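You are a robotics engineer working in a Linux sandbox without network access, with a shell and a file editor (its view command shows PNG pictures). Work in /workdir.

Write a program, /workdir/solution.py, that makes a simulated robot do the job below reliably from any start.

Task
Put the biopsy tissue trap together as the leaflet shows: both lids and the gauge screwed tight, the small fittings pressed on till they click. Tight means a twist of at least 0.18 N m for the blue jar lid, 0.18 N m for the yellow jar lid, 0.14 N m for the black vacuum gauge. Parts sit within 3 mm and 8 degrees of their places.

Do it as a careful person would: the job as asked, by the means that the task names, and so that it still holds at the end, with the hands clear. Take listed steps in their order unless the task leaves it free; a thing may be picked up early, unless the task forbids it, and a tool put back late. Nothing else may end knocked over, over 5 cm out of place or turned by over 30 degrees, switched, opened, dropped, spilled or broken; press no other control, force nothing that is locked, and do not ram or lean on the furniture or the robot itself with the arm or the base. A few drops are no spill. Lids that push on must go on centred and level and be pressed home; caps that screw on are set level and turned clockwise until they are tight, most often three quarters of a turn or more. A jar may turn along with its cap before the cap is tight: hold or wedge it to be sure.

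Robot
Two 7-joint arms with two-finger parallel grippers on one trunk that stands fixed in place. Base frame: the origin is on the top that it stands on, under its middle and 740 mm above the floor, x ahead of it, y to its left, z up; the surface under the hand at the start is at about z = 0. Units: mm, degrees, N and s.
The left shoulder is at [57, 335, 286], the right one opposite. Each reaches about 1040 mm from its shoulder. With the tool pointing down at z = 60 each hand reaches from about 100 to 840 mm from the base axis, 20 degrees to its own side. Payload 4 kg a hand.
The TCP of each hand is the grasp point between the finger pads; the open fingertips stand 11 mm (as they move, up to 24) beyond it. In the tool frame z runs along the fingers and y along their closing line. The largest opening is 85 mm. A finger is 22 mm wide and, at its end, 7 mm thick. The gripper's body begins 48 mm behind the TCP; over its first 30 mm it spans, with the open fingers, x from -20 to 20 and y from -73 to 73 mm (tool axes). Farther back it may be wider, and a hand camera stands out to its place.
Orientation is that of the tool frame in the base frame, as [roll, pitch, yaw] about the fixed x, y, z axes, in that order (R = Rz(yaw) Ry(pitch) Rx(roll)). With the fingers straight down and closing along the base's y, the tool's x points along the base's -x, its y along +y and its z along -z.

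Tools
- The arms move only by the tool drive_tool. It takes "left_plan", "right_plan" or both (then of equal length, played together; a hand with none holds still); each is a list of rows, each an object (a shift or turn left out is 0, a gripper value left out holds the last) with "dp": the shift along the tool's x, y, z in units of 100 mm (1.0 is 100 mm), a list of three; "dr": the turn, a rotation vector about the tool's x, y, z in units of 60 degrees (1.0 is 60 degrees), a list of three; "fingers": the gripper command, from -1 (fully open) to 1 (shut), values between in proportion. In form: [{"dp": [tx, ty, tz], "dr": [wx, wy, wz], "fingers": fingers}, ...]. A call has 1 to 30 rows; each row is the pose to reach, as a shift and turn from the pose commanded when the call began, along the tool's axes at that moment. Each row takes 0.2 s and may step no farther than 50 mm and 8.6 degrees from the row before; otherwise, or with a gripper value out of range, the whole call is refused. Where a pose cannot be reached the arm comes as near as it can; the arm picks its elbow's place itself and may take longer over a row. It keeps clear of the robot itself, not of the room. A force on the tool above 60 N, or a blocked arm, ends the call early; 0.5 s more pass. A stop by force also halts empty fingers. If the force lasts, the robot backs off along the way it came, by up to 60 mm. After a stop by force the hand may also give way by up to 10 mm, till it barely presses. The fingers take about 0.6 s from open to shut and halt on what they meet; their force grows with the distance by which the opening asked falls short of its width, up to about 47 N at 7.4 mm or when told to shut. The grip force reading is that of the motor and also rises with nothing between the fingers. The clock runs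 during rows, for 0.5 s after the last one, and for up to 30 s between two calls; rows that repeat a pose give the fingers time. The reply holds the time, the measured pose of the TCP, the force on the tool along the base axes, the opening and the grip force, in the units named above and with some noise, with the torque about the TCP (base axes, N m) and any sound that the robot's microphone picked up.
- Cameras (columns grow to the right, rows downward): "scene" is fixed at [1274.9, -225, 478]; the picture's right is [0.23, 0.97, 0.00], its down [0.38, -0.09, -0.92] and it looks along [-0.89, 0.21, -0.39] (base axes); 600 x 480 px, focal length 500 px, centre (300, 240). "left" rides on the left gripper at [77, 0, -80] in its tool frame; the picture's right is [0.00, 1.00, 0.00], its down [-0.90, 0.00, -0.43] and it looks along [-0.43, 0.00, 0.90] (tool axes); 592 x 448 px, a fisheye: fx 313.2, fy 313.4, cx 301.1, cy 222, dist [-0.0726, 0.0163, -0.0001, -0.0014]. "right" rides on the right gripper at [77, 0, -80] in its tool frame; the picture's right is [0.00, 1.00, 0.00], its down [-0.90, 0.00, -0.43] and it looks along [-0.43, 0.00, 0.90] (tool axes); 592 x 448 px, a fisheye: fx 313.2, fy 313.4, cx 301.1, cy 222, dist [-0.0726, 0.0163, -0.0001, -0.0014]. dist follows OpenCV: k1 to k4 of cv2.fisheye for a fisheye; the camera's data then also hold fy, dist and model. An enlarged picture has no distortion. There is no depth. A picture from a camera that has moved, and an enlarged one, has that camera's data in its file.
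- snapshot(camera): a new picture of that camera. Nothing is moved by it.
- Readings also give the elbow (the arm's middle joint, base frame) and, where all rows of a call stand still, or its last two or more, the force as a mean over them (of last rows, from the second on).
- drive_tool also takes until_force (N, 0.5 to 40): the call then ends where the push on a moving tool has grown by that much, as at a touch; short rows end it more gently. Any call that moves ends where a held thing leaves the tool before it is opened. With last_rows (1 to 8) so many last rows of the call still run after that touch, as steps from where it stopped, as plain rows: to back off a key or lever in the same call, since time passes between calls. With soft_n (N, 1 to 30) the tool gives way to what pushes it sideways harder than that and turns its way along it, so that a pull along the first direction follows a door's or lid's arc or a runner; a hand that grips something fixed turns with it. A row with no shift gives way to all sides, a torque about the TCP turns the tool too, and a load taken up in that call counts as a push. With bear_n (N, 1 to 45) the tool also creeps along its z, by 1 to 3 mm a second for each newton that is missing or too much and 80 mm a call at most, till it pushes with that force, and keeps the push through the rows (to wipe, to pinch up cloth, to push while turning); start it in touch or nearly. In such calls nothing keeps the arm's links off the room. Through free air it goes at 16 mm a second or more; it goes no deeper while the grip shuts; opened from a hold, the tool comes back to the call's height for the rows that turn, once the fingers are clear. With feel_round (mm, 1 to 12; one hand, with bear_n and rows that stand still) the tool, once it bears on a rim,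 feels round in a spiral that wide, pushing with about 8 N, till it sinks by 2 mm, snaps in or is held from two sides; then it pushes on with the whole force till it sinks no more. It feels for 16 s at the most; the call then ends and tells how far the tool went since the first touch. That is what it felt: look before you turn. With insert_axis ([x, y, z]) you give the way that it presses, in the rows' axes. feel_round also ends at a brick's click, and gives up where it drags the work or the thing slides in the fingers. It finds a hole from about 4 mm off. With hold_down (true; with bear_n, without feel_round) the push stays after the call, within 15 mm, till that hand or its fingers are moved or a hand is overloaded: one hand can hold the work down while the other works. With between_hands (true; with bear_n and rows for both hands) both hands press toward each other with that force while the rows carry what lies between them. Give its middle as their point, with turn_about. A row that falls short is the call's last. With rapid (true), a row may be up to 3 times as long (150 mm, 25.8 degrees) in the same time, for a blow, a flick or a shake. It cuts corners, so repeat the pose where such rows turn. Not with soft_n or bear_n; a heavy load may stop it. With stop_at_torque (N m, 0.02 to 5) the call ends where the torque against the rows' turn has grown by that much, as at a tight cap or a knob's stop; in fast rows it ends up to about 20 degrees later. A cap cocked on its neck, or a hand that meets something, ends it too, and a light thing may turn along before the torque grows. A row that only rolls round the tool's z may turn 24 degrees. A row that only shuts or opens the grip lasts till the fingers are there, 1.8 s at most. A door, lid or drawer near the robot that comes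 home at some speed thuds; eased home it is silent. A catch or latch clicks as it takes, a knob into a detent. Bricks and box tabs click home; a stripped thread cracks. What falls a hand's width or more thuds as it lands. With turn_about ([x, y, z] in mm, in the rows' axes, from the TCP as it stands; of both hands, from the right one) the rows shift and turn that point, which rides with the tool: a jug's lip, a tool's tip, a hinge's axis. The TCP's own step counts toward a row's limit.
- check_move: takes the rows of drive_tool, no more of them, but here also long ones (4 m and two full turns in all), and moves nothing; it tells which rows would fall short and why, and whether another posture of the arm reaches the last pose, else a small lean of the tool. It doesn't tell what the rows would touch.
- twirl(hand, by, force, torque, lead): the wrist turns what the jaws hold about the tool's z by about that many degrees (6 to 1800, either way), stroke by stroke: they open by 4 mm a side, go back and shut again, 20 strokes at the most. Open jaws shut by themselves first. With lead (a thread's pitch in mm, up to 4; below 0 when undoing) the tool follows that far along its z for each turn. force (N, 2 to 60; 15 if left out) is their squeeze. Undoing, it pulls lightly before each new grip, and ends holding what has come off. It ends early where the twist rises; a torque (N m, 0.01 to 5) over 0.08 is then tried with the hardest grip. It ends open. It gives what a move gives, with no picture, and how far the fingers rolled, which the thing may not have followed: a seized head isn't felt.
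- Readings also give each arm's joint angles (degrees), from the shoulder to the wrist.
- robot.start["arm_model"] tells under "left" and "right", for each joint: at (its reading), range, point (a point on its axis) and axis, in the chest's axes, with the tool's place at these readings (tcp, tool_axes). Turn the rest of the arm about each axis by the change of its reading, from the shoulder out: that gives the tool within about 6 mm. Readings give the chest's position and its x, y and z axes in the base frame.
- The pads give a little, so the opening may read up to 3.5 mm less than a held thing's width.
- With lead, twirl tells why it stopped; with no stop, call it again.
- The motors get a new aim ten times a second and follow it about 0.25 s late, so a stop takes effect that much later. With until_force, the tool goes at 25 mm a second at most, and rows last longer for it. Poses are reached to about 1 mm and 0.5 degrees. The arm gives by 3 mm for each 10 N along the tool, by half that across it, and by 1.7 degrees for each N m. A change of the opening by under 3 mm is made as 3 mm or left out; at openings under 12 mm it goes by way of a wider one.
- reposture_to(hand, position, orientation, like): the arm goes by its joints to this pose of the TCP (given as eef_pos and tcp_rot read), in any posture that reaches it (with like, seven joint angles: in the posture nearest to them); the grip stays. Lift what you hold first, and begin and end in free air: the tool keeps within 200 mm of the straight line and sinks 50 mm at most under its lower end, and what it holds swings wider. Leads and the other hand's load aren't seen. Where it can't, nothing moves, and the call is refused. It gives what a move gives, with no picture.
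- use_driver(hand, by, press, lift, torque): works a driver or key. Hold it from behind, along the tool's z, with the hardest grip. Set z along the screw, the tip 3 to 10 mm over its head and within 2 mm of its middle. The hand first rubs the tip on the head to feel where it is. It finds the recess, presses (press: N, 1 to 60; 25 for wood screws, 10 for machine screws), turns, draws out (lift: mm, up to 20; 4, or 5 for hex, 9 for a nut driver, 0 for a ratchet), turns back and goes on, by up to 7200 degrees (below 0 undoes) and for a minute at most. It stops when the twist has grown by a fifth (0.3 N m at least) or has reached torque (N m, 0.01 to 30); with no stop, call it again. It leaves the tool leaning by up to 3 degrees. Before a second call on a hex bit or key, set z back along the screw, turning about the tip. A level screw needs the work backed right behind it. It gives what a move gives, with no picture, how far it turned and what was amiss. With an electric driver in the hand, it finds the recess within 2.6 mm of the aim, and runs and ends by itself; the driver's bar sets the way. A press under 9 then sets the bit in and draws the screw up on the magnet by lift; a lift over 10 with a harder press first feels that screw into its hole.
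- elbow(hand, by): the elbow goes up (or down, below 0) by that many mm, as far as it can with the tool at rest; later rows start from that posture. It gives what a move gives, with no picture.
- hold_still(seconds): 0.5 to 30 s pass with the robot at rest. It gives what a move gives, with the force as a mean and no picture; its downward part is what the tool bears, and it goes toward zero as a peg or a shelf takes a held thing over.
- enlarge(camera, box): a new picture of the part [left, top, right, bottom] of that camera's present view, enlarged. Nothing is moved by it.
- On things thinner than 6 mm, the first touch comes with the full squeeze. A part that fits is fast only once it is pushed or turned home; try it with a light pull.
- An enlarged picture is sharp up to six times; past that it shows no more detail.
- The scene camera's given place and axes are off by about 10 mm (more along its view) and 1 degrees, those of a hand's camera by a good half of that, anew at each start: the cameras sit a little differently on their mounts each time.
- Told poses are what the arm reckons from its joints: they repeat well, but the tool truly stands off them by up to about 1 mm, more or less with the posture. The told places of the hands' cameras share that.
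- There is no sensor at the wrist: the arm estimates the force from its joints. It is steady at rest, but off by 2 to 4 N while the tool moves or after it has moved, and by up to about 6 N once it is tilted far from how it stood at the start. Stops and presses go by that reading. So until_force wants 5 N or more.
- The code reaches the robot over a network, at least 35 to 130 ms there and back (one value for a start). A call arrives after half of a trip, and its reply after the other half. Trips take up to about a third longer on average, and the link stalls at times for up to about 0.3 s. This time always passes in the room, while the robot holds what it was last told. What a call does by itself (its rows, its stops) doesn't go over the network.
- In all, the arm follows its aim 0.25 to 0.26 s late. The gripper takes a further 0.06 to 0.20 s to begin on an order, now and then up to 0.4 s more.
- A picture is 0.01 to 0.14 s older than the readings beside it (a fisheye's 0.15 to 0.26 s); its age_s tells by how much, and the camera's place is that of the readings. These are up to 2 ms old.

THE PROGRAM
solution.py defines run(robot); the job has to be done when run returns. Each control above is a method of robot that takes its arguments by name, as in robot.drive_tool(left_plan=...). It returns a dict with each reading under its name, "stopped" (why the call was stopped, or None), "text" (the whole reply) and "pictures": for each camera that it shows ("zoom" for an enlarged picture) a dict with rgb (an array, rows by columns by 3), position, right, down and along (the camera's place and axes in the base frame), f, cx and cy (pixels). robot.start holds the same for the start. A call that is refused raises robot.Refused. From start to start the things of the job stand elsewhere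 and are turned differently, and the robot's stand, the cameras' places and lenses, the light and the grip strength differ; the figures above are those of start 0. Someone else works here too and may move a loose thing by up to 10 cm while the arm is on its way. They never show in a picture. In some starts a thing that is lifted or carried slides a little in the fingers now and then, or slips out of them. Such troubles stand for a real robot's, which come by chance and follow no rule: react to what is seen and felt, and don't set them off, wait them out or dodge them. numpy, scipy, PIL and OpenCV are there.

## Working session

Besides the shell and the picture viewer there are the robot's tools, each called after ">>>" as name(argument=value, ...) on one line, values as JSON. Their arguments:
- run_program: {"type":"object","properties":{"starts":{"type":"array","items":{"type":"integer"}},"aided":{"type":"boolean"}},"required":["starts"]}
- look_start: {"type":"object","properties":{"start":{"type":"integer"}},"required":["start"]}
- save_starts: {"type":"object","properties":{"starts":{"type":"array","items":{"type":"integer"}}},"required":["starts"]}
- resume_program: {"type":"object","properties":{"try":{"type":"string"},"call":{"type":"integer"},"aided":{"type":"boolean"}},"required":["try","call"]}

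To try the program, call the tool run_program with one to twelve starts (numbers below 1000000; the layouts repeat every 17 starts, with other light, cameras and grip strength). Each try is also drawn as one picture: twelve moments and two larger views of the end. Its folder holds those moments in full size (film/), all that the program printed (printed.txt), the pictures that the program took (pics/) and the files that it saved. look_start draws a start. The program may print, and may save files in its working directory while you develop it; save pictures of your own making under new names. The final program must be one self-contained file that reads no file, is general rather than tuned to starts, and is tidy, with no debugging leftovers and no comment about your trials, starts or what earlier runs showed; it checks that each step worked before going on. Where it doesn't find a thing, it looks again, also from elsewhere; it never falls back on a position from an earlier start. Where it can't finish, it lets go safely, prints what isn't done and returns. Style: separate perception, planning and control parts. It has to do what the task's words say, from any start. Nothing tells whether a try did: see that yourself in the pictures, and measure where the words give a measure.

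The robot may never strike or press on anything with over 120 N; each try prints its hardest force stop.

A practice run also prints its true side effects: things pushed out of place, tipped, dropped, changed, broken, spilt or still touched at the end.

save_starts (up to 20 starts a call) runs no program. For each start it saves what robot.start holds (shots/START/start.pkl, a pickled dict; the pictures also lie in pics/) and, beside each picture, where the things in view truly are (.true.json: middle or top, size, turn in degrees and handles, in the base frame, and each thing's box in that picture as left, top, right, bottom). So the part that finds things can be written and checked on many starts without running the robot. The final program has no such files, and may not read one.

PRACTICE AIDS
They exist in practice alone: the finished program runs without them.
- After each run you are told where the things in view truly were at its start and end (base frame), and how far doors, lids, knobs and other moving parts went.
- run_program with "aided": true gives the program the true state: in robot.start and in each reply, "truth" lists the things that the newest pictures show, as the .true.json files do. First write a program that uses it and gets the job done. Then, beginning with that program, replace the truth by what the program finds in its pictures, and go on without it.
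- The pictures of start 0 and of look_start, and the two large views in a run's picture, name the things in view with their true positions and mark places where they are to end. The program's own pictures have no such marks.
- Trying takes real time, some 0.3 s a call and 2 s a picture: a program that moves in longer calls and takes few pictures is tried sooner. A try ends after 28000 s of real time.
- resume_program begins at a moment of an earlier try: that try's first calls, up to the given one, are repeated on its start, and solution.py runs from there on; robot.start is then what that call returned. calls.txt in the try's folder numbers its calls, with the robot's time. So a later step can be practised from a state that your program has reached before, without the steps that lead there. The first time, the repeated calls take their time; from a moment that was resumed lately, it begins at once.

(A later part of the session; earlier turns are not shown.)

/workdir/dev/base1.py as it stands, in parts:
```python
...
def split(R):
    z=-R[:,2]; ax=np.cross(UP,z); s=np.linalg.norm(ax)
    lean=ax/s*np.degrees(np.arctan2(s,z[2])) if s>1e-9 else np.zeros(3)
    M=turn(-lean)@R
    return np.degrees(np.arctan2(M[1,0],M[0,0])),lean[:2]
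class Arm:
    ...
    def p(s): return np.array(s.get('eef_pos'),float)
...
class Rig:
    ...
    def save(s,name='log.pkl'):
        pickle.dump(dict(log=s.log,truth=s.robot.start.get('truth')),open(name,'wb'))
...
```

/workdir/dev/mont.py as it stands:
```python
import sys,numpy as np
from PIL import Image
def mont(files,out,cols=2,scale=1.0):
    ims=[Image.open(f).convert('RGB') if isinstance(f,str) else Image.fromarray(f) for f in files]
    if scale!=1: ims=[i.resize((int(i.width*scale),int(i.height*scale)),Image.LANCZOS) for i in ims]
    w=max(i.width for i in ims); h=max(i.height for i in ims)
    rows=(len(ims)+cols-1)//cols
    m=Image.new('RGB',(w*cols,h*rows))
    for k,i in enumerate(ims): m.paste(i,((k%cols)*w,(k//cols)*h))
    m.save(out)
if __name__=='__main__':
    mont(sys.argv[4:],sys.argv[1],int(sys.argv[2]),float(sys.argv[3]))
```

>>> run_program(starts=[0], aided=true)

```text
start 0: the program ran to its end; ended at 146 s after 100 calls; force stops 0; side effects: none; picture: runs/006_start0/film.png
truly, at the start (base frame, mm): trap stand middle [411.0, 15.0, 16.0], turned 124.0 degrees; collecting jar middle [578.0, -256.0, 39.0], turned 135.0 degrees; overflow jar middle [508.0, -185.0, 32.0], turned 135.0 degrees; green tissue basket middle [641.0, -194.0, 42.0], turned 135.0 degrees; white float cage middle [610.0, -71.0, 35.0], turned 42.0 degrees; orange float middle [231.0, 81.0, 18.0], turned 135.0 degrees; grey link pipe middle [275.0, 244.0, 24.0], turned -164.0 degrees; blue jar lid middle [706.0, -129.0, 20.0], turned 135.0 degrees; yellow jar lid middle [540.0, 121.0, 16.0], turned -150.0 degrees; purple check valve middle [220.0, 293.0, 13.0], turned -176.0 degrees; white air filter middle [171.0, 131.0, 22.0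], turned 45.0 degrees; silver hose barb middle [318.0, 191.0, 20.0], turned 135.0 degrees; black vacuum gauge middle [269.0, 141.0, 17.0], turned 135.0 degrees; red regulator knob middle [221.0, 170.0, 13.0], turned 42.0 degrees; brass silencer middle [135.0, 78.0, 9.0], turned 25.0 degrees; trap leaflet middle [257.0, -212.0, 133.0], turned 139.0 degrees
truly, at the end (base frame, mm): trap stand middle [411.0, 15.0, 16.0], turned 124.0 degrees; collecting jar middle [578.0, -256.0, 39.0], turned 135.0 degrees; overflow jar middle [508.0, -185.0, 32.0], turned 135.0 degrees; green tissue basket middle [641.0, -194.0, 42.0], turned 135.0 degrees; white float cage middle [610.0, -71.0, 35.0], turned 42.0 degrees; orange float middle [231.0, 81.0, 18.0], turned 135.0 degrees; grey link pipe middle [275.0, 244.0, 24.0], turned -164.0 degrees; blue jar lid middle [706.0, -129.0, 20.0], turned 135.0 degrees; yellow jar lid middle [540.0, 121.0, 16.0], turned -150.0 degrees; purple check valve middle [220.0, 293.0, 13.0], turned -176.0 degrees; white air filter middle [171.0, 131.0, 22.0], turned 45.0 degrees; silver hose barb middle [318.0, 191.0, 20.0], turned 135.0 degrees; black vacuum gauge middle [269.0, 141.0, 17.0], turned 135.0 degrees; red regulator knob middle [221.0, 170.0, 13.0], turned 42.0 degrees; brass silencer middle [135.0, 78.0, 9.0], turned 25.0 degrees; trap jar tray middle [608.0, -155.0, 6.0], turned 135.0 degrees
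7, -1.3] M=[0.21, -0.04, 0.0] op=85.1 ff=0.1 q=[-28   4 -69 128   5  50   0]
t=109.4 l drive p=[300.5 202.4 185.2] y=44.8 l=[-11.9  18.1] F=[-1.9, -1.0, -0.8] M=[-0.09, -0.25, -0.14] op=85.1 ff=0.1 q=[-21  21 -41 117  -4  60 -62]
t=117.1 l drive p=[223.5 127.3 189. ] y=-140.2 l=[ 14.9 -10.2] F=[-0.5, -2.3, 0.5] M=[0.39, 0.31, 0.02] op=85.1 ff=0.0 q=[ 12  31 -78 122  41  75  28]
t=117.9 l drive p=[225.2 128.1 190.2] y=-139.7 l=[15.2 -9.6] F=[-0.8, -2.5, 0.3] M=[0.34, 0.11, -0.09] op=85.1 ff=0.0 q=[ 12  31 -78 121  41  75  28]
t=124.0 l drive p=[399.3 199.4 249.4] y=-0.0 l=[-0.3 -0.1] F=[-1.8, -0.8, -0.5] M=[0.06, -0.36, -0.08] op=85.1 ff=0.0 q=[-20  18 -52 104  15  65 -37]
t=127.6 l drive p=[599.8  49.9 199.5] y=79.8 l=[ 0.3 -0.1] F=[0.5, 0.1, -2.0] M=[-0.15, 0.17, -0.06] op=85.1 ff=0.1 q=[  18   48  -22   56   16   79 -116]
t=128.6 l drive p=[600.7  50.4 200.3] y=80.1 l=[0. 0.] F=[0.9, -0.8, -2.6] M=[0.07, 0.08, -0.02] op=85.1 ff=0.1 q=[  18   48  -22   56   16   79 -116]
t=129.7 l drive p=[599.5  49.7 199.7] y=80.1 l=[0. 0.] F=[0.9, -0.4, -2.0] M=[0.07, 0.15, 0.04] op=85.1 ff=0.1 q=[  18   48  -22   56   16   78 -117]
t=133.8 l drive p=[600.4  50.2 200.1] y=-10.1 l=[ 0.1 -0. ] F=[-1.3, -0.8, -0.5] M=[0.07, -0.18, -0.09] op=85.1 ff=0.0 q=[ 11  52 -42  56  32  82 -35]
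t=134.8 l drive p=[600.4  50.2 200.1] y=-10.1 l=[ 0.1 -0. ] F=[-1.4, -0.8, -0.5] M=[0.08, -0.19, -0.1] op=85.1 ff=0.0 q=[ 11  52 -42  56  32  82 -35]
t=135.8 l drive p=[599.   49.4 200.5] y=-10.1 l=[-0.4  0.1] F=[-0.2, -0.8, 0.5] M=[0.16, -0.04, -0.13] op=85.1 ff=0.0 q=[ 11  52 -42  56  32  82 -35]
t=137.6 l drive p=[600.5  49.8 198.9] y=-9.7 l=[0. 0.] F=[-0.5, 0.0, 0.8] M=[-0.23, -0.14, -0.23] op=0.0 ff=36.9 q=[ 11  52 -41  56  32  82 -35]
t=138.6 l drive p=[599.4  50.1 200.5] y=-10.2 l=[0. 0.] F=[-0.3, -0.5, 0.1] M=[0.0, -0.11, -0.19] op=0.0 ff=37.5 q=[ 11  52 -42  56  32  82 -35]
t=139.6 l drive p=[600.2  49.6 199.8] y=-9.8 l=[0.  0.1] F=[-0.4, -0.4, -0.3] M=[-0.08, -0.13, -0.06] op=0.0 ff=36.9 q=[ 11  52 -41  56  32  82 -35]
t=143.6 l drive p=[600.3  50.8 200.4] y=79.8 l=[0. 0.] F=[0.8, 0.7, -1.6] M=[-0.2, 0.17, -0.05] op=0.0 ff=37.3 q=[  18   48  -22   56   17   78 -116]
t=144.7 l drive p=[599.8  49.7 199.1] y=79.8 l=[0. 0.] F=[0.0, -0.4, -1.3] M=[0.0, -0.02, 0.04] op=0.0 ff=37.5 q=[  18   48  -22   56   17   78 -117]
t=145.7 l drive p=[600.   49.9 200.7] y=80.3 l=[0. 0.] F=[0.2, -0.3, -1.2] M=[0.02, -0.05, 0.0] op=0.0 ff=37.6 q=[  18   48  -22   56   17   79 -117]
real 171.8036720752716
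```

```bash
cd /workdir; D=$(ls -d runs/* | tail -1); ls $D; grep -B1 -E "TEXT|STOP" $D/printed.txt | cut -c1-260 | sed 's/F=.*op=/op=/' | head -40
```

```text
calls.txt
film
film.png
log.pkl
pics
printed.txt
solution.py
```

```bash
cd /workdir; F=($(ls runs/006_start0/pics/*zoom.png | tail -4)); python3 dev/mont.py /tmp/a.png 2 1.0 ${F[@]}; cat ${F[0]%.png}.json
```

```text
{"position": [1274.9, -225.0, 478.0], "right": [0.2316, 0.9728, 0.0], "down": [0.3824, -0.091, -0.9195], "along": [-0.8945, 0.2129, -0.3931], "f": 1200.1, "cx": 117.8, "cy": 435.8, "age_s": 0.085}
```

View /tmp/a.png

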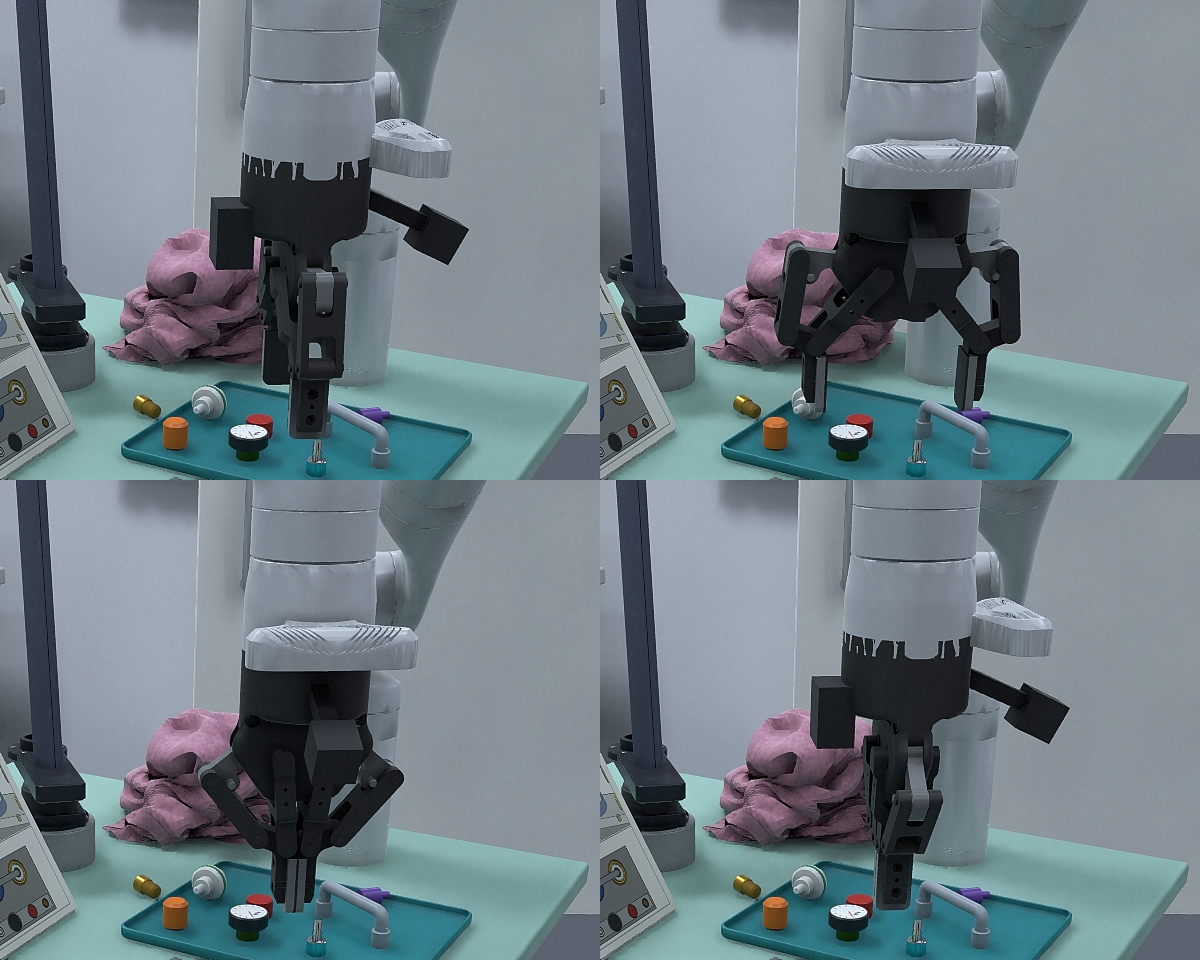

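```bash
cd /workdir/dev; cat > geo.py <<'EOF'
import numpy as np, cv2, pickle
from scipy.spatial.transform import Rotation as Rot
np.set_printoptions(precision=2, suppress=True, linewidth=200)
def turn(v): return Rot.from_rotvec(np.asarray(v,float),degrees=True).as_matrix()
class View:
    def __init__(s,pic):
        s.rgb=pic['rgb']; s.pic=pic
        A=np.array([pic['right'],pic['down'],pic['along']],float); u,_,vt=np.linalg.svd(A); s.A=u@vt
        s.pos=np.array(pic['position'],float)
        s.img=cv2.GaussianBlur(np.sqrt(s.rgb.astype(np.float32)/255),(0,0),0.9)
    def eye(s,m): return s.pos+s.A.T@m[:3]
    def project(s,P,m):
        q=((P-s.pos)@s.A.T-m[:3])@turn(m[3:]).T; c=s.pic
        return np.c_[c['f']*q[:,0]/q[:,2]+c['cx'],c['f']*q[:,1]/q[:,2]+c['cy']]-0.5
class Lathe:
    def __init__(s,prof,at=(0,0,0),R=np.eye(3),solid=True,silh=True,skip=()):
        s.prof=np.array(prof,float); s.at=np.array(at,float); s.R=R; s.solid=solid; s.silh=silh; s.skip=skip
    def plan(s,eye,step):
        e=(eye-s.at)@s.R; rho=np.hypot(e[0],e[1]); ph=np.arctan2(e[1],e[0]); out=[]
        for i,(r,z) in enumerate(s.prof):
            if r>0.1 and i not in s.skip:
                n=max(12,int(2*np.pi*r/step))
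                for a in np.arange(n)*2*np.pi/n: out.append((i,i,0,a,0))
        for i in range(len(s.prof)-1):
            (r0,z0),(r1,z1)=s.prof[i],s.prof[i+1]
            if z1-z0>0.9 and s.silh:
                c=(r0+(r1-r0)/(z1-z0)*(e[2]-z0))/rho
                if abs(c)<1:
                    n=max(1,int((z1-z0)/step))
                    for t in (np.arange(n)+.5)/n:
                        for sg in (-1,1): out.append((i,i+1,t,ph+sg*np.arccos(c),1))
        return np.array(out)
    def points(s,pl):
        a=s.prof[pl[:,0].astype(int)]; b=s.prof[pl[:,1].astype(int)]; rz=a+(b-a)*pl[:,2:3]; c,sn=np.cos(pl[:,3]),np.sin(pl[:,3])
        P=np.c_[rz[:,0]*c,rz[:,0]*sn,rz[:,1]]; d=b-a
        T=np.where(pl[:,4:5]>0,np.c_[d[:,0]*c,d[:,0]*sn,d[:,1]],np.c_[-sn,c,0*c]); T/=np.linalg.norm(T,axis=1)[:,None]
        return P@s.R.T+s.at,T@s.R.T
    def inside(s,P):
        if not s.solid: return np.zeros(P.shape[:-1],bool)
        q=(P-s.at)@s.R; z0=s.prof[:,1].min()-1
        m=np.zeros((1000,500),np.uint8); pr=np.r_[s.prof,s.prof[::-1]*[-1,1]] if s.prof[0,0]==0 else s.prof
        cv2.fillPoly(m,[np.round((pr-[0,z0])*10).astype(np.int32)],1); m=cv2.erode(m,np.ones((3,3)))
        return m[np.clip((q[...,2]-z0)*10+.5,0,999).astype(int),np.clip(np.hypot(q[...,0],q[...,1])*10+.5,0,499).astype(int)]>0
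class Box:
    def __init__(s,lo,hi): s.lo=np.array(lo,float); s.hi=np.array(hi,float)
    def plan(s,eye,step):
        out=[]
        for ax in (0,1):
            n=int((s.hi-s.lo)[ax]/step/2)
            for t in (np.arange(n)+.5)/n:
                for o in (0,1):
                    for z in (0,1): out.append((t,o,z,0) if ax==0 else (o,t,z,1))
        return np.array(out)
    def points(s,pl): return s.lo+(s.hi-s.lo)*pl[:,:3],np.eye(3)[pl[:,3].astype(int)]
    def inside(s,P): return ((P>s.lo+.1)&(P<s.hi-.1)).all(-1)
STEPS=np.r_[np.arange(.4,4,.4),np.arange(4,90,1.2)]
def visible(bodies,P,eye):
    d=eye-P; d/=np.linalg.norm(d,axis=1)[:,None]; X=P[:,None]+d[:,None]*STEPS[None,:,None]
    return ~np.any([b.inside(X).any(1) for b in bodies],0)
def search(v,uv,n,rng):
    t=np.arange(-rng-1,rng+1.01,.5); X=(uv[:,None]+n[:,None]*t[None,:,None]).astype(np.float32)
    I=cv2.remap(v.img,X[...,0],X[...,1],cv2.INTER_CUBIC,borderMode=cv2.BORDER_REPLICATE)
    g=np.linalg.norm(I[:,2:]-I[:,:-2],axis=2); t=t[1:-1]
    pk=(g[:,1:-1]>=g[:,2:])&(g[:,1:-1]>g[:,:-2]); sc=pk*g[:,1:-1]/(g[:,1:-1]+.02)*np.exp(-.5*(t[1:-1]/(rng*.8))**2)
    k=sc.argmax(1)+1; i=np.arange(len(k)); a,b,c=g[i,k-1],g[i,k],g[i,k+1]
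    off=t[k]+.25*(a-c)/np.minimum(a-2*b+c,-1e-6)
    w=(sc.max(1)>0)*b**2/(b**2+.012**2)
    return uv+n*np.clip(off,-rng,rng)[:,None],w
def fit(x,model,views,ranges,prior=None,step=1.5,verbose=True):
    """model(x,k)->(bodies,R,t,mount)"""
    x=np.array(x,float); x0=x.copy()
    for rng in ranges:
        obs=[]
        for k,v in enumerate(views):
            B,R,t,m=model(x,k); eye=(v.eye(m)-t)@R; pls=[]
            for b in B:
                pl=b.plan(eye,step); P,T=b.points(pl); uv=v.project(P@R.T+t,m)
                ok=visible(B,P,eye)&(uv>3).all(1)&(uv<np.array(v.rgb.shape[1::-1])-4).all(1); pls.append(pl[ok])
            P,T=[np.vstack(a) for a in zip(*[b.points(pl) for b,pl in zip(B,pls)])]
            uv=v.project(P@R.T+t,m); d=v.project((P+.1*T)@R.T+t,m)-uv; n=np.c_[-d[:,1],d[:,0]]; n/=np.linalg.norm(n,axis=1)[:,None]
            obs.append((pls,n)+search(v,uv,n,rng))
        def res(x):
            out=[]
            for k,(v,(pls,n,tg,w)) in enumerate(zip(views,obs)):
                B,R,t,m=model(x,k); P=np.vstack([b.points(pl)[0] for b,pl in zip(B,pls)])
                out.append(((v.project(P@R.T+t,m)-tg)*n).sum(1))
            return np.concatenate(out)
        w0=np.concatenate([o[3] for o in obs]); r=res(x)
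        J=np.array([(res(x+1e-3*e)-r)/1e-3 for e in np.eye(len(x))]).T; dx=np.zeros(len(x))
        pw=np.zeros(len(x)) if prior is None else 1/np.array(prior)**2
        for _ in range(8):
            w=w0/(1+((r+J@dx)/max(.5,rng/4))**2)**2
            dx=-np.linalg.solve((J.T*w)@J+np.diag(pw+1e-3),(J.T*w)@r+pw*(x-x0))
        x=x+dx; e=r+J@dx
    if verbose: print('median',np.median(abs(e[w0>.5])),'inl',(w0*(abs(e)<1)).mean())
    return x
def draw(v,B,R,t,m,step=1.5,up=1):
    im=cv2.resize(v.rgb,None,fx=up,fy=up,interpolation=cv2.INTER_CUBIC); eye=(v.eye(m)-t)@R
    for b in B:
        P,_=b.points(b.plan(eye,step)); P=P[visible(B,P,eye)]
        for u in ((v.project(P@R.T+t,m)+.5)*up).astype(int):
            if 0<=u[0]<im.shape[1] and 0<=u[1]<im.shape[0]: im[u[1],u[0]]=(255,0,255)
    return im
EOF
cat > m1.py <<'EOF'
from geo import *; from mont import mont
D=pickle.load(open('../runs/006_start0/log.pkl','rb')); L=[l for l in D['log'] if l['tag']=='stand']
V=[View(l['pic']) for l in L]
def stand(g):
    pz,by0,by1,bx,bz,ry,rx,rb,ryl,rz,sy,s1,s2,s3,s4,sz,ib,iy=g
    ring=lambda ro,ri,x: Lathe([(ro,pz),(ro,rz),(ri+1.5,rz),(ri,rz-1.5),(ri,pz)],(x,ry,0))
    stud=lambda x,r: Lathe([(0,bz),(r,bz),(r,sz-1),(r-1,sz),(0,sz)],(x,sy,0))
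    return [Box((-100,-66,0),(100,66,pz)),Box((-bx,by0,pz),(bx,by1,bz)),ring(rb,ib,-rx),ring(ryl,iy,rx),stud(s1,4),stud(s2,3),stud(s3,4),stud(s4,4)]
g=[6,-62,-38,96,22,25,42,30,25,24,-50,-78,-30,30,78,31,25.5,20.5]
if __name__=='__main__':
    mont([draw(V[k],stand(g),turn([0,0,124]),np.array([411,15,0]),np.zeros(6)) for k in (0,2,4,6)],'/tmp/a.png',2)
EOF
python3 m1.py
```

```text
(no output)
```

View /tmp/a.png

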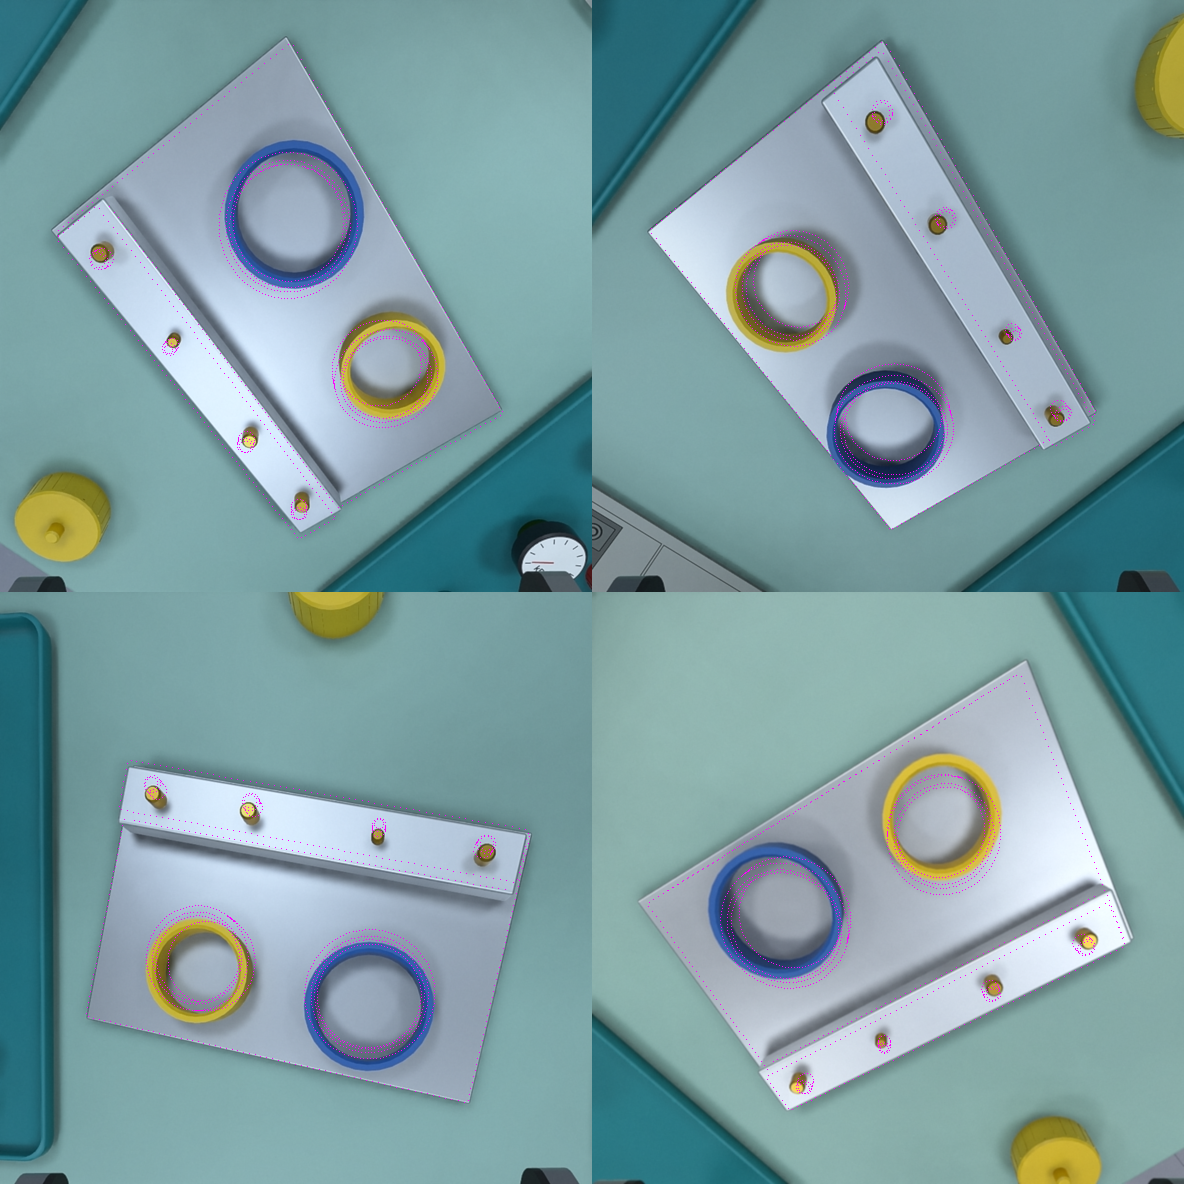

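```bash
cd /workdir/dev; cat > m2.py <<'EOF'
from m1 import *
g=np.array([6,-60,-32,96,22,30,42,30,25,24,-46,-78,-30,30,78,31,25.5,20.5],float)
hand=[0 if l['hand']=='left' else 1 for l in L]
def model(x,k):
    h=hand[k]; p=x[12+4*h:16+4*h]
    return stand(x[20:]),turn([0,0,p[3]]),p[:3],x[6*h:6*h+6]
x=np.r_[np.zeros(12),411,15,0,124,411,15,0,124,g]
x=fit(x,model,V,[14,10,8,5],prior=[6]*3+[1]*3+[6]*3+[1]*3+[2,2,.1,2]*2+[.05]*len(g),step=2.5)
x=fit(x,model,V,[6,4,3,2,2],prior=[6]*3+[1]*3+[6]*3+[1]*3+[2,2,2,2]*2+[1]*len(g),step=2)
print(x[:12],x[12:20]); print(dict(zip('pz,by0,by1,bx,bz,ry,rx,rb,ryl,rz,sy,s1,s2,s3,s4,sz,ib,iy'.split(','),x[20:].round(2).tolist())))
np.save('/tmp/x.npy',x)
for k in range(12):
    B,R,t,m=model(x,k)
    print(k,fit([0,0,0,0],lambda y,_:(B,turn([0,0,y[3]])@R,t+y[:3],m),[V[k]],[3,2],verbose=False))
mont([draw(V[k],*model(x,k),up=2)[200:1000,200:1000] for k in (4,10)],'/tmp/a.png',2)
EOF
time python3 m2.py
```

```text
median 0.4209811094021167 inl 0.8078838
median 0.2724920433056768 inl 0.87172747
[-0.52 -0.48 10.21 -0.06  0.33 -0.79  0.32 -2.64  1.13  0.46  0.   -0.29] [411.38  14.08   0.49 123.09 411.34  14.29  -1.35 124.  ]
{'pz': 5.77, 'by0': -59.59, 'by1': -32.83, 'bx': 94.68, 'bz': 21.71, 'ry': 30.23, 'rx': 42.31, 'rb': 30.09, 'ryl': 25.06, 'rz': 21.93, 'sy': -46.39, 's1': -78.67, 's2': -30.32, 's3': 30.25, 's4': 76.62, 'sz': 31.1, 'ib': 25.73, 'iy': 20.72}
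0 [ 0.28 -0.17  0.16  0.05]
1 [ 0.05 -0.08  0.2  -0.01]
2 [-0.02  0.02  0.08 -0.02]
3 [-0.02  0.1  -0.04 -0.02]
4 [-0.06  0.05 -0.22  0.04]
5 [ 0.45 -0.62  0.36  0.04]
6 [-0.03 -0.08  0.02  0.13]
7 [ 0.05  0.08 -0.22 -0.1 ]
8 [ 0.08 -0.1   0.11 -0.04]
9 [-0.    0.08 -0.16 -0.06]
10 [-0.02  0.16 -0.18  0.08]
11 [-0.26  0.08  0.08  0.14]
real	0m6.729s
user	0m7.840s
sys	0m0.121s
```

View /tmp/a.png

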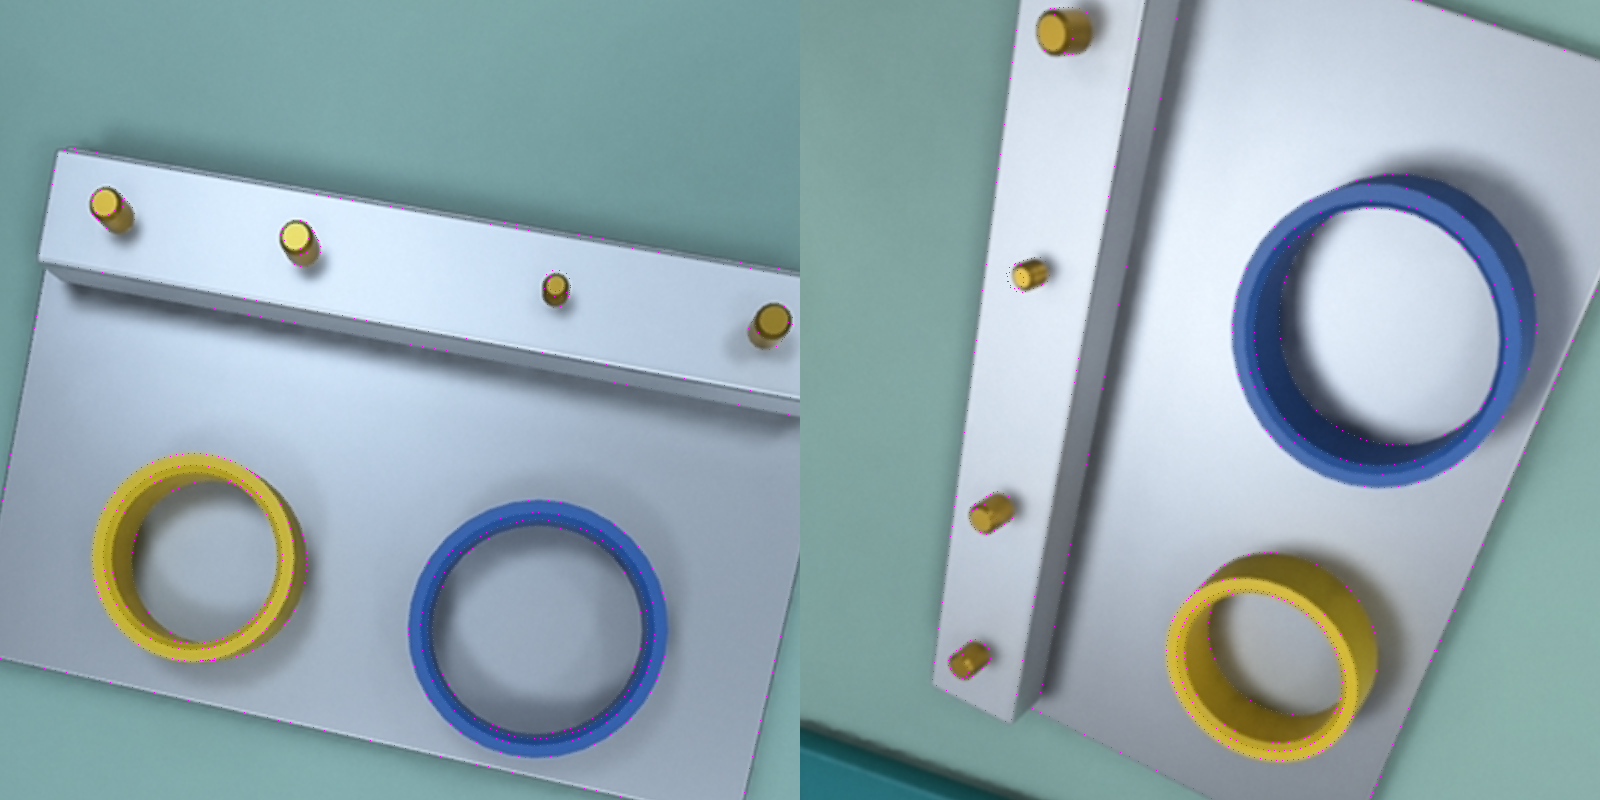

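```bash
cd /workdir/dev; cat > m3.py <<'EOF'
from m1 import *
import sys
g=np.array([6,-59,-33,94,22,30,42,30,25,22,-46,-78,-30,30,76,31,25.5,20.5],float)
hand=[0 if l['hand']=='left' else 1 for l in L]
def model(x,k):
    h=hand[k]; p=x[12+4*h:16+4*h]
    return stand(x[20:]),turn([0,0,p[3]]),p[:3],x[6*h:6*h+6]
x=np.r_[np.load('/tmp/x.npy')[:20],g]; x[15]=124;x[19]=124; x[14]=x[18]=0
pg=np.array([1,1,1,1,1,.01,.01,1,1,1,.01,.01,.01,.01,.01,1,1,1])*.1
x=fit(x,model,V,[8,6,4,3,2,2],prior=list([6]*3+[1]*3+[6]*3+[1]*3+[2,2,.1,.01]*2)+list(pg),step=2)
print(x[:12],x[12:20]); print(dict(zip('pz,by0,by1,bx,bz,ry,rx,rb,ryl,rz,sy,s1,s2,s3,s4,sz,ib,iy'.split(','),x[20:].round(2).tolist())))
np.save('/tmp/x2.npy',x)
EOF
python3 m3.py; cat > m4.py <<'EOF'
from geo import *; from mont import mont
import sys
D=pickle.load(open('../runs/006_start0/log.pkl','rb')); X=np.load('/tmp/x2.npy'); M={'left':X[:6],'right':X[6:12]}
T={t['name']:t for t in D['truth']}
def cup(r,h,ri,c,fl=3): return [(0,0),(r,0),(r,h),(ri+c,h),(ri,h-c),(ri,fl),(0,fl)]
P={
'collecting jar':(lambda g:[Lathe([(g[0],0),(g[0],g[1]),(g[2],g[1])],solid=False)]+[Lathe([(g[3],z)],solid=False) for z in g[4:]],[25,70,22,25.1,40,38]),
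'overflow jar':(lambda g:[Lathe([(g[0],0),(g[0],g[1]),(g[2],g[1])],solid=False)]+[Lathe([(g[3],z)],solid=False) for z in g[4:]],[20,56,17,20.1,32,30]),
'green tissue basket':(lambda g:[Lathe(cup(*g))],[21,75,18.5,1]),
'white float cage':(lambda g:[Lathe(cup(*g))],[16,61,13,1]),
'blue jar lid':(lambda g:[Lathe([(0,0),(g[0],0),(g[0],g[1]-g[2]),(g[0]-g[2],g[1]),(g[3],g[1]),(g[3],g[4]-1),(g[3]-1,g[4]),(0,g[4])])],[28,22,1,4,31]),
'yellow jar lid':(lambda g:[Lathe([(0,0),(g[0],0),(g[0],g[1]-g[2]),(g[0]-g[2],g[1]),(g[3],g[1]),(g[3],g[4]-1),(g[3]-1,g[4]),(0,g[4])])],[23,22,1,4,31]),
'orange float':(lambda g:[Lathe([(0,0),(g[0],0),(g[0],g[1]),(g[2],g[3]),(0,g[3])])],[12,24,8.5,28]),
'red regulator knob':(lambda g:[Lathe([(0,0),(g[0],0),(g[0],g[1]),(g[2],g[3]),(0,g[3])])],[13,17,12,18]),
'black vacuum gauge':(lambda g:[Lathe([(0,0),(g[0],0),(g[0],g[1]),(g[2],g[1]),(g[2],g[3]),(g[4],g[5]),(0,g[5])])],[10,12,19,25,17.5,26]),
'silver hose barb':(lambda g:[Lathe([(0,0),(g[0],0),(g[0],g[1]),(g[2],g[3]),(g[4],g[3]),(g[4],g[5]),(g[6],g[5]),(g[7],g[8]),(0,g[8])])],[9,12,8,13,4,23,5,3.6,32]),
'purple check valve':(lambda g:[Lathe([(4.2,0),(g[0],0),(g[0],g[1]-1),(g[0]-1,g[1]),(g[2],g[1]),(g[2],g[3]-1),(g[2]-1,g[3]),(0,g[3]),(0,9),(4.2,9),(4.2,0)])],[9,22,4,33]),
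'brass silencer':(lambda g:[Lathe([(4.2,0),(g[0],0),(g[0],g[1]),(g[2],g[1]),(g[3],g[4]),(g[5],g[6]),(0,g[6]),(0,9),(4.2,9),(4.2,0)])],[9,12,7.8,7.5,25,5,28]),
'white air filter':(lambda g:[Lathe([(5,0),(g[0],0),(g[0],g[1]),(g[2],g[1]),(g[3],g[4]),(g[3],g[5]),(g[3],g[6]),(g[3],g[7]),(g[2],g[8]),(g[9],g[8]),(g[9],g[10]),(4,g[10]),(4,g[11]-1),(3,g[11]),(0,g[11]),(0,9),(4.2,9),(4.2,1),(5,0)])],[9,15,15,18,18,20.5,24.5,27,30,7,38,47]),
'grey link pipe':(lambda g:[Lathe([(0,0),(g[0],0),(g[0],g[1]),(g[2],g[1]),(g[2],26),(0,26)],(s*g[3],0,0),skip=(4,)) for s in (-1,1)]+[Lathe([(0,-32),(g[2],-32),(g[2],32),(0,32)],(0,0,g[4]),turn([0,90,0]),skip=(1,2))],[8.5,14,5.5,42,35]),
}
YAW={'purple check valve':-176-90,'brass silencer':25+0,'white air filter':45-90}
ims=[]
for n in sys.argv[1:]:
    n=[k for k in P if n in k][0]; mk,g=P[n]; t=T[n]; Ls=[l for l in D['log'] if l['tag']==n]; V=[View(l['pic']) for l in Ls]
    H=t['size'][2]
    def model(x,k):
        R=turn([0,0,x[3]])@turn([0,x[4],0])
        return mk(x[5:]),R,x[:3]-R[:,2]*H/2,M[Ls[k]['hand']]
    best=None
    for dy in ([0,90,180,270] if t['tilt'] else [0]):
        x=np.r_[t['centre'],t['yaw']+dy,t['tilt'],g]
        if not t['tilt']: x[2]=t['foot_top_z'][0]+H/2
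        free=2 if t['tilt'] else .001
        if t['tilt']:
            B,R,tt,m=model(x,0); sc=0
            x=fit(x,model,V,[16,12,8,5],prior=[2,2,1,free,free]+[.001]*len(g),step=1,verbose=False)
            for k,v in enumerate(V):
                B,R,tt,m=model(x,k); eye=(v.eye(m)-tt)@R; b=B[0]; Q,Tn=b.points(b.plan(eye,1)); ok=visible(B,Q,eye); uv=v.project(Q[ok]@R.T+tt,m); d=v.project((Q+.1*Tn)[ok]@R.T+tt,m)-uv; nn=np.c_[-d[:,1],d[:,0]]; nn/=np.linalg.norm(nn,axis=1)[:,None]; sc+=search(v,uv,nn,3)[1].mean()
            if best is None or sc>best[0]: best=(sc,x,dy)
        else: best=(0,fit(x,model,V,[16,12,8,5],prior=[2,2,.1,2 if 'pipe' in n else free,free]+[.001]*len(g),step=1,verbose=False),0)
    x=fit(best[1],model,V,[10,8,6,4,3,2],prior=[2,2,1 if t['tilt'] else .02,2 if 'pipe' in n else free,free]+[.5]*len(g),step=.7)
    print(n,best[2],t['centre'],x[:5],x[5:])
    ims+=[cv2.resize(draw(V[k],*model(x,k),step=.6)[60:530,60:530],(470,470)) for k in (0,1)]
mont(ims,'/tmp/a.png',4,.8)
EOF
python3 m4.py collecting overflow basket cage blue yellow
```

```text
median 0.36374675128007694 inl 0.81770176
[-0.99  0.43 11.58 -0.3   0.06  0.08 -0.3  -0.63  1.25  0.13 -0.11 -0.34] [411.3   14.04   0.22 124.   411.3   14.19  -0.03 124.  ]
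{'pz': 5.92, 'by0': -59.37, 'by1': -32.79, 'bx': 94.02, 'bz': 22.04, 'ry': 30.0, 'rx': 42.0, 'rb': 29.95, 'ryl': 24.91, 'rz': 22.1, 'sy': -46.0, 's1': -78.0, 's2': -30.0, 's3': 30.0, 's4': 76.0, 'sz': 31.14, 'ib': 25.58, 'iy': 20.59}
median 0.7359653877654162 inl 0.41649407
collecting jar 0 [578.0, -256.0, 39.0] [ 579.45 -257.03   39.33  135.      0.  ] [24.93 70.22 21.62 24.94 40.78 37.86]
median 0.7240955362901285 inl 0.5111399
overflow jar 0 [508.0, -185.0, 32.0] [ 508.39 -186.07   31.79  135.      0.  ] [19.99 56.72 16.68 20.02 31.67 29.83]
median 0.6042930478879524 inl 0.57833743
green tissue basket 0 [641.0, -194.0, 42.0] [ 641.23 -194.02   42.3   135.      0.  ] [21.13 75.03 18.6   0.82]
median 0.551255185745558 inl 0.51353186
white float cage 0 [610.0, -71.0, 35.0] [610.17 -70.79  34.88  42.    -0.  ] [16.21 60.36 13.43  0.5 ]
median 0.5410142159308942 inl 0.64887774
blue jar lid 0 [706.0, -129.0, 20.0] [ 706.9  -128.63   18.96  135.     -0.  ] [28.3  21.83  1.25  3.98 31.09]
median 0.39032975845859685 inl 0.47308958
yellow jar lid 0 [540.0, 121.0, 16.0] [ 540.54  120.48   16.13 -150.      0.  ] [23.17 21.96  1.16  3.99 31.27]
```

View /tmp/a.png

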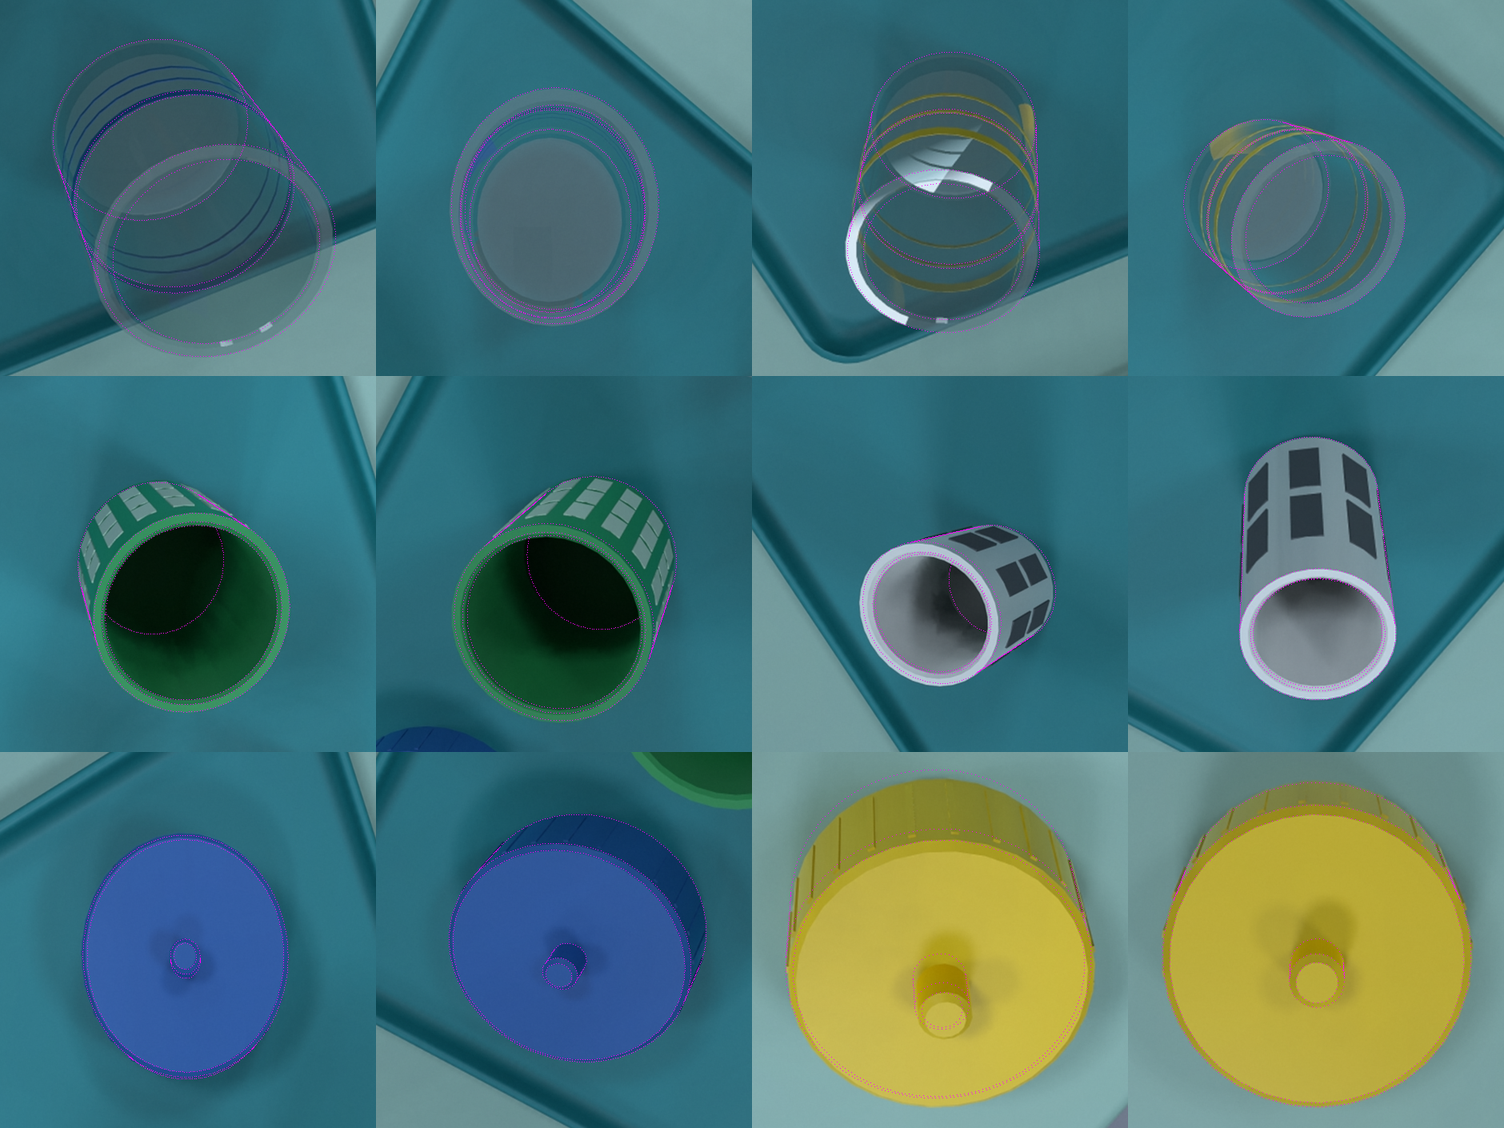

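```bash
cd /workdir/dev; python3 - <<'EOF'
s=open('m4.py').read()
s=s.replace("return mk(x[5:]),R,x[:3]-R[:,2]*H/2,M[Ls[k]['hand']]","o=x[5+len(g):].reshape(-1,2); o=V[k].A[:2].T@o[k] if len(o) else 0\n        return mk(x[5:5+len(g)]),R,x[:3]-R[:,2]*H/2+o,M[Ls[k]['hand']]")
s=s.replace("x=fit(best[1],model,V,[10,8,6,4,3,2],prior=[2,2,1 if t['tilt'] else .02,2 if 'pipe' in n else free,free]+[.5]*len(g),step=.7)",
"x=fit(np.r_[best[1],[0]*2*len(V)],model,V,[16,12,8],prior=[2,2,1 if t['tilt'] else .02,2 if 'pipe' in n else free,free]+[.001]*len(g)+[1]*2*len(V),step=.7,verbose=False)\n    x=fit(x,model,V,[12,10,8,6,4,3,2],prior=[2,2,.02,2 if 'pipe' in n else free,free]+[.5]*len(g)+[.3]*2*len(V),step=.7)")
s=s.replace("    ims+=","""    if 'jar' in n and 'lid' not in n:
        pr=[]
        for z in np.arange(10,56,.5):
            a=np.arange(0,6.28,.05); Q=np.c_[(g[0]+.1)*np.cos(a),(g[0]+.1)*np.sin(a),0*a+z]; c=[]
            for k in (0,2):
                B,R,tt,m=model(x,k); uv=V[k].project(Q+tt,m).astype(np.float32); c.append(cv2.remap(V[k].rgb,uv[None,:,0],uv[None,:,1],cv2.INTER_LINEAR)[0].astype(float))
            c=np.vstack(c); pr.append((float(z),int(np.median(c[:,2]-c[:,1]))))
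        md=np.median([p[1] for p in pr]); print([(z,int(v-md)) for z,v in pr if abs(v-md)>5])
    ims+=""")
s=s.replace("for k in (0,1)]","for k in (1,2) if k<len(V)]")
open('m4.py','w').write(s)
EOF
python3 m4.py collecting overflow basket cage blue yellow; python3 m4.py orange knob gauge barb valve silencer filter pipe
```

```text
median 0.46053662773505794 inl 0.60534304
collecting jar 0 [578.0, -256.0, 39.0] [ 580.42 -259.33   39.32  135.      0.  ] [25.03 69.72 21.85 25.1  40.14 37.13 -2.97  0.37  1.11  2.74  1.53 -0.94]
[(20.5, 8), (21.0, 12), (21.5, 14), (22.0, 12), (22.5, 8), (29.0, 11), (29.5, 12), (30.0, 12), (30.5, 10), (37.0, 9), (37.5, 13), (38.0, 15), (38.5, 15), (39.0, 15), (39.5, 15), (40.0, 14), (40.5, 11), (41.0, 6)]
median 0.47059189691596215 inl 0.65059644
overflow jar 0 [508.0, -185.0, 32.0] [ 505.72 -186.55   31.79  135.      0.  ] [20.1  55.88 16.68 20.09 30.99 29.04 -0.04 -1.91 -2.43  1.03  0.66  2.88]
[(20.0, -6), (20.5, -13), (21.0, -19), (21.5, -24), (22.0, -24), (22.5, -21), (23.0, -11), (28.5, -9), (29.0, -16), (29.5, -24), (30.0, -26), (30.5, -19), (31.0, -15), (31.5, -6), (36.5, -7), (37.0, -14), (37.5, -22), (38.0, -29), (38.5, -32), (39.0, -34), (39.5, -34), (40.0, -32), (40.5, -24), (41.0, -18), (41.5, -8)]
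median 0.30120039348305894 inl 0.81651217
green tissue basket 0 [641.0, -194.0, 42.0] [ 643.18 -195.63   42.35  135.      0.  ] [21.21 74.5  18.63  0.83 -2.31  1.42  1.78  1.68  1.17 -1.34]
median 0.5462876364917932 inl 0.6445828
white float cage 0 [610.0, -71.0, 35.0] [614.18 -72.27  34.91  42.    -0.  ] [16.31 59.58 13.36  0.23 -3.08  3.89  4.29  0.69  1.81 -3.57]
median 0.31726864449814984 inl 0.7190944
blue jar lid 0 [706.0, -129.0, 20.0] [ 704.42 -131.8    18.98  135.     -0.  ] [28.08 22.14  1.21  3.97 31.22 -1.81 -4.22 -1.38  3.19  3.17  1.01]
median 0.34038330488237734 inl 0.83126855
yellow jar lid 0 [540.0, 121.0, 16.0] [ 539.62  124.9    16.15 -150.      0.  ] [23.06 22.1   1.18  3.96 31.2  -3.73  2.99  3.97  2.08]
median 0.29141648218775396 inl 0.8792384
orange float 0 [231.0, 81.0, 18.0] [231.31  76.46  18.3  135.     0.  ] [12.11 22.73  9.08 25.76 -2.08  2.99 -2.32 -0.42  2.89  3.21]
median 0.4123406105955476 inl 0.7540328
red regulator knob 0 [221.0, 170.0, 13.0] [222.98 165.55  12.99  42.     0.  ] [12.99 17.37 12.28 18.43 -1.66  3.78 -4.37 -1.39  3.95  0.6 ]
median 0.2776064249266768 inl 0.94640046
black vacuum gauge 0 [269.0, 141.0, 17.0] [269.07 141.11  16.99 135.     0.  ] [10.09 13.55 19.07 24.64 17.19 26.   -0.29 -0.26  0.15  0.11 -0.25  0.47]
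median 0.38860999234089255 inl 0.6876175
silver hose barb 0 [318.0, 191.0, 20.0] [320.23 192.19  20.25 135.     0.  ] [ 9.02 12.99  8.27 14.11  3.46 22.49  5.59  3.84 32.18  1.6  -0.25 -0.14  1.77 -0.37 -1.65]
median 0.3553585048445172 inl 0.68151003
purple check valve 270 [220.0, 293.0, 13.0] [221.5  293.13  15.4   93.86  89.9 ] [ 9.01 22.15  4.   32.97  1.73 -1.09  0.2   0.29 -0.36 -3.29]
median 0.19850383790149312 inl 0.77744687
brass silencer 0 [135.0, 78.0, 9.0] [135.73  77.08   9.36  25.44  96.14] [ 8.93 12.01  7.56  7.5  25.97  5.5  27.97 -0.59 -0.13 -0.77 -1.03  0.25 -0.56]
median 0.29612005273008346 inl 0.4308259
white air filter 270 [171.0, 131.0, 22.0] [170.79 131.    24.63 315.12  89.71] [ 9.   15.95 17.93 18.16 17.97 19.33 24.03 26.86 29.96  6.63 36.45 46.9  -0.64 -1.58  0.64 -1.98 -0.83 -0.86]
median 0.31865513948039764 inl 0.74217314
grey link pipe 0 [275.0, 244.0, 24.0] [ 279.05  243.41   23.97 -163.69    0.  ] [ 8.59 15.54  5.98 42.16 33.73  2.02  2.74 -2.84  2.41  2.79 -2.17]
```

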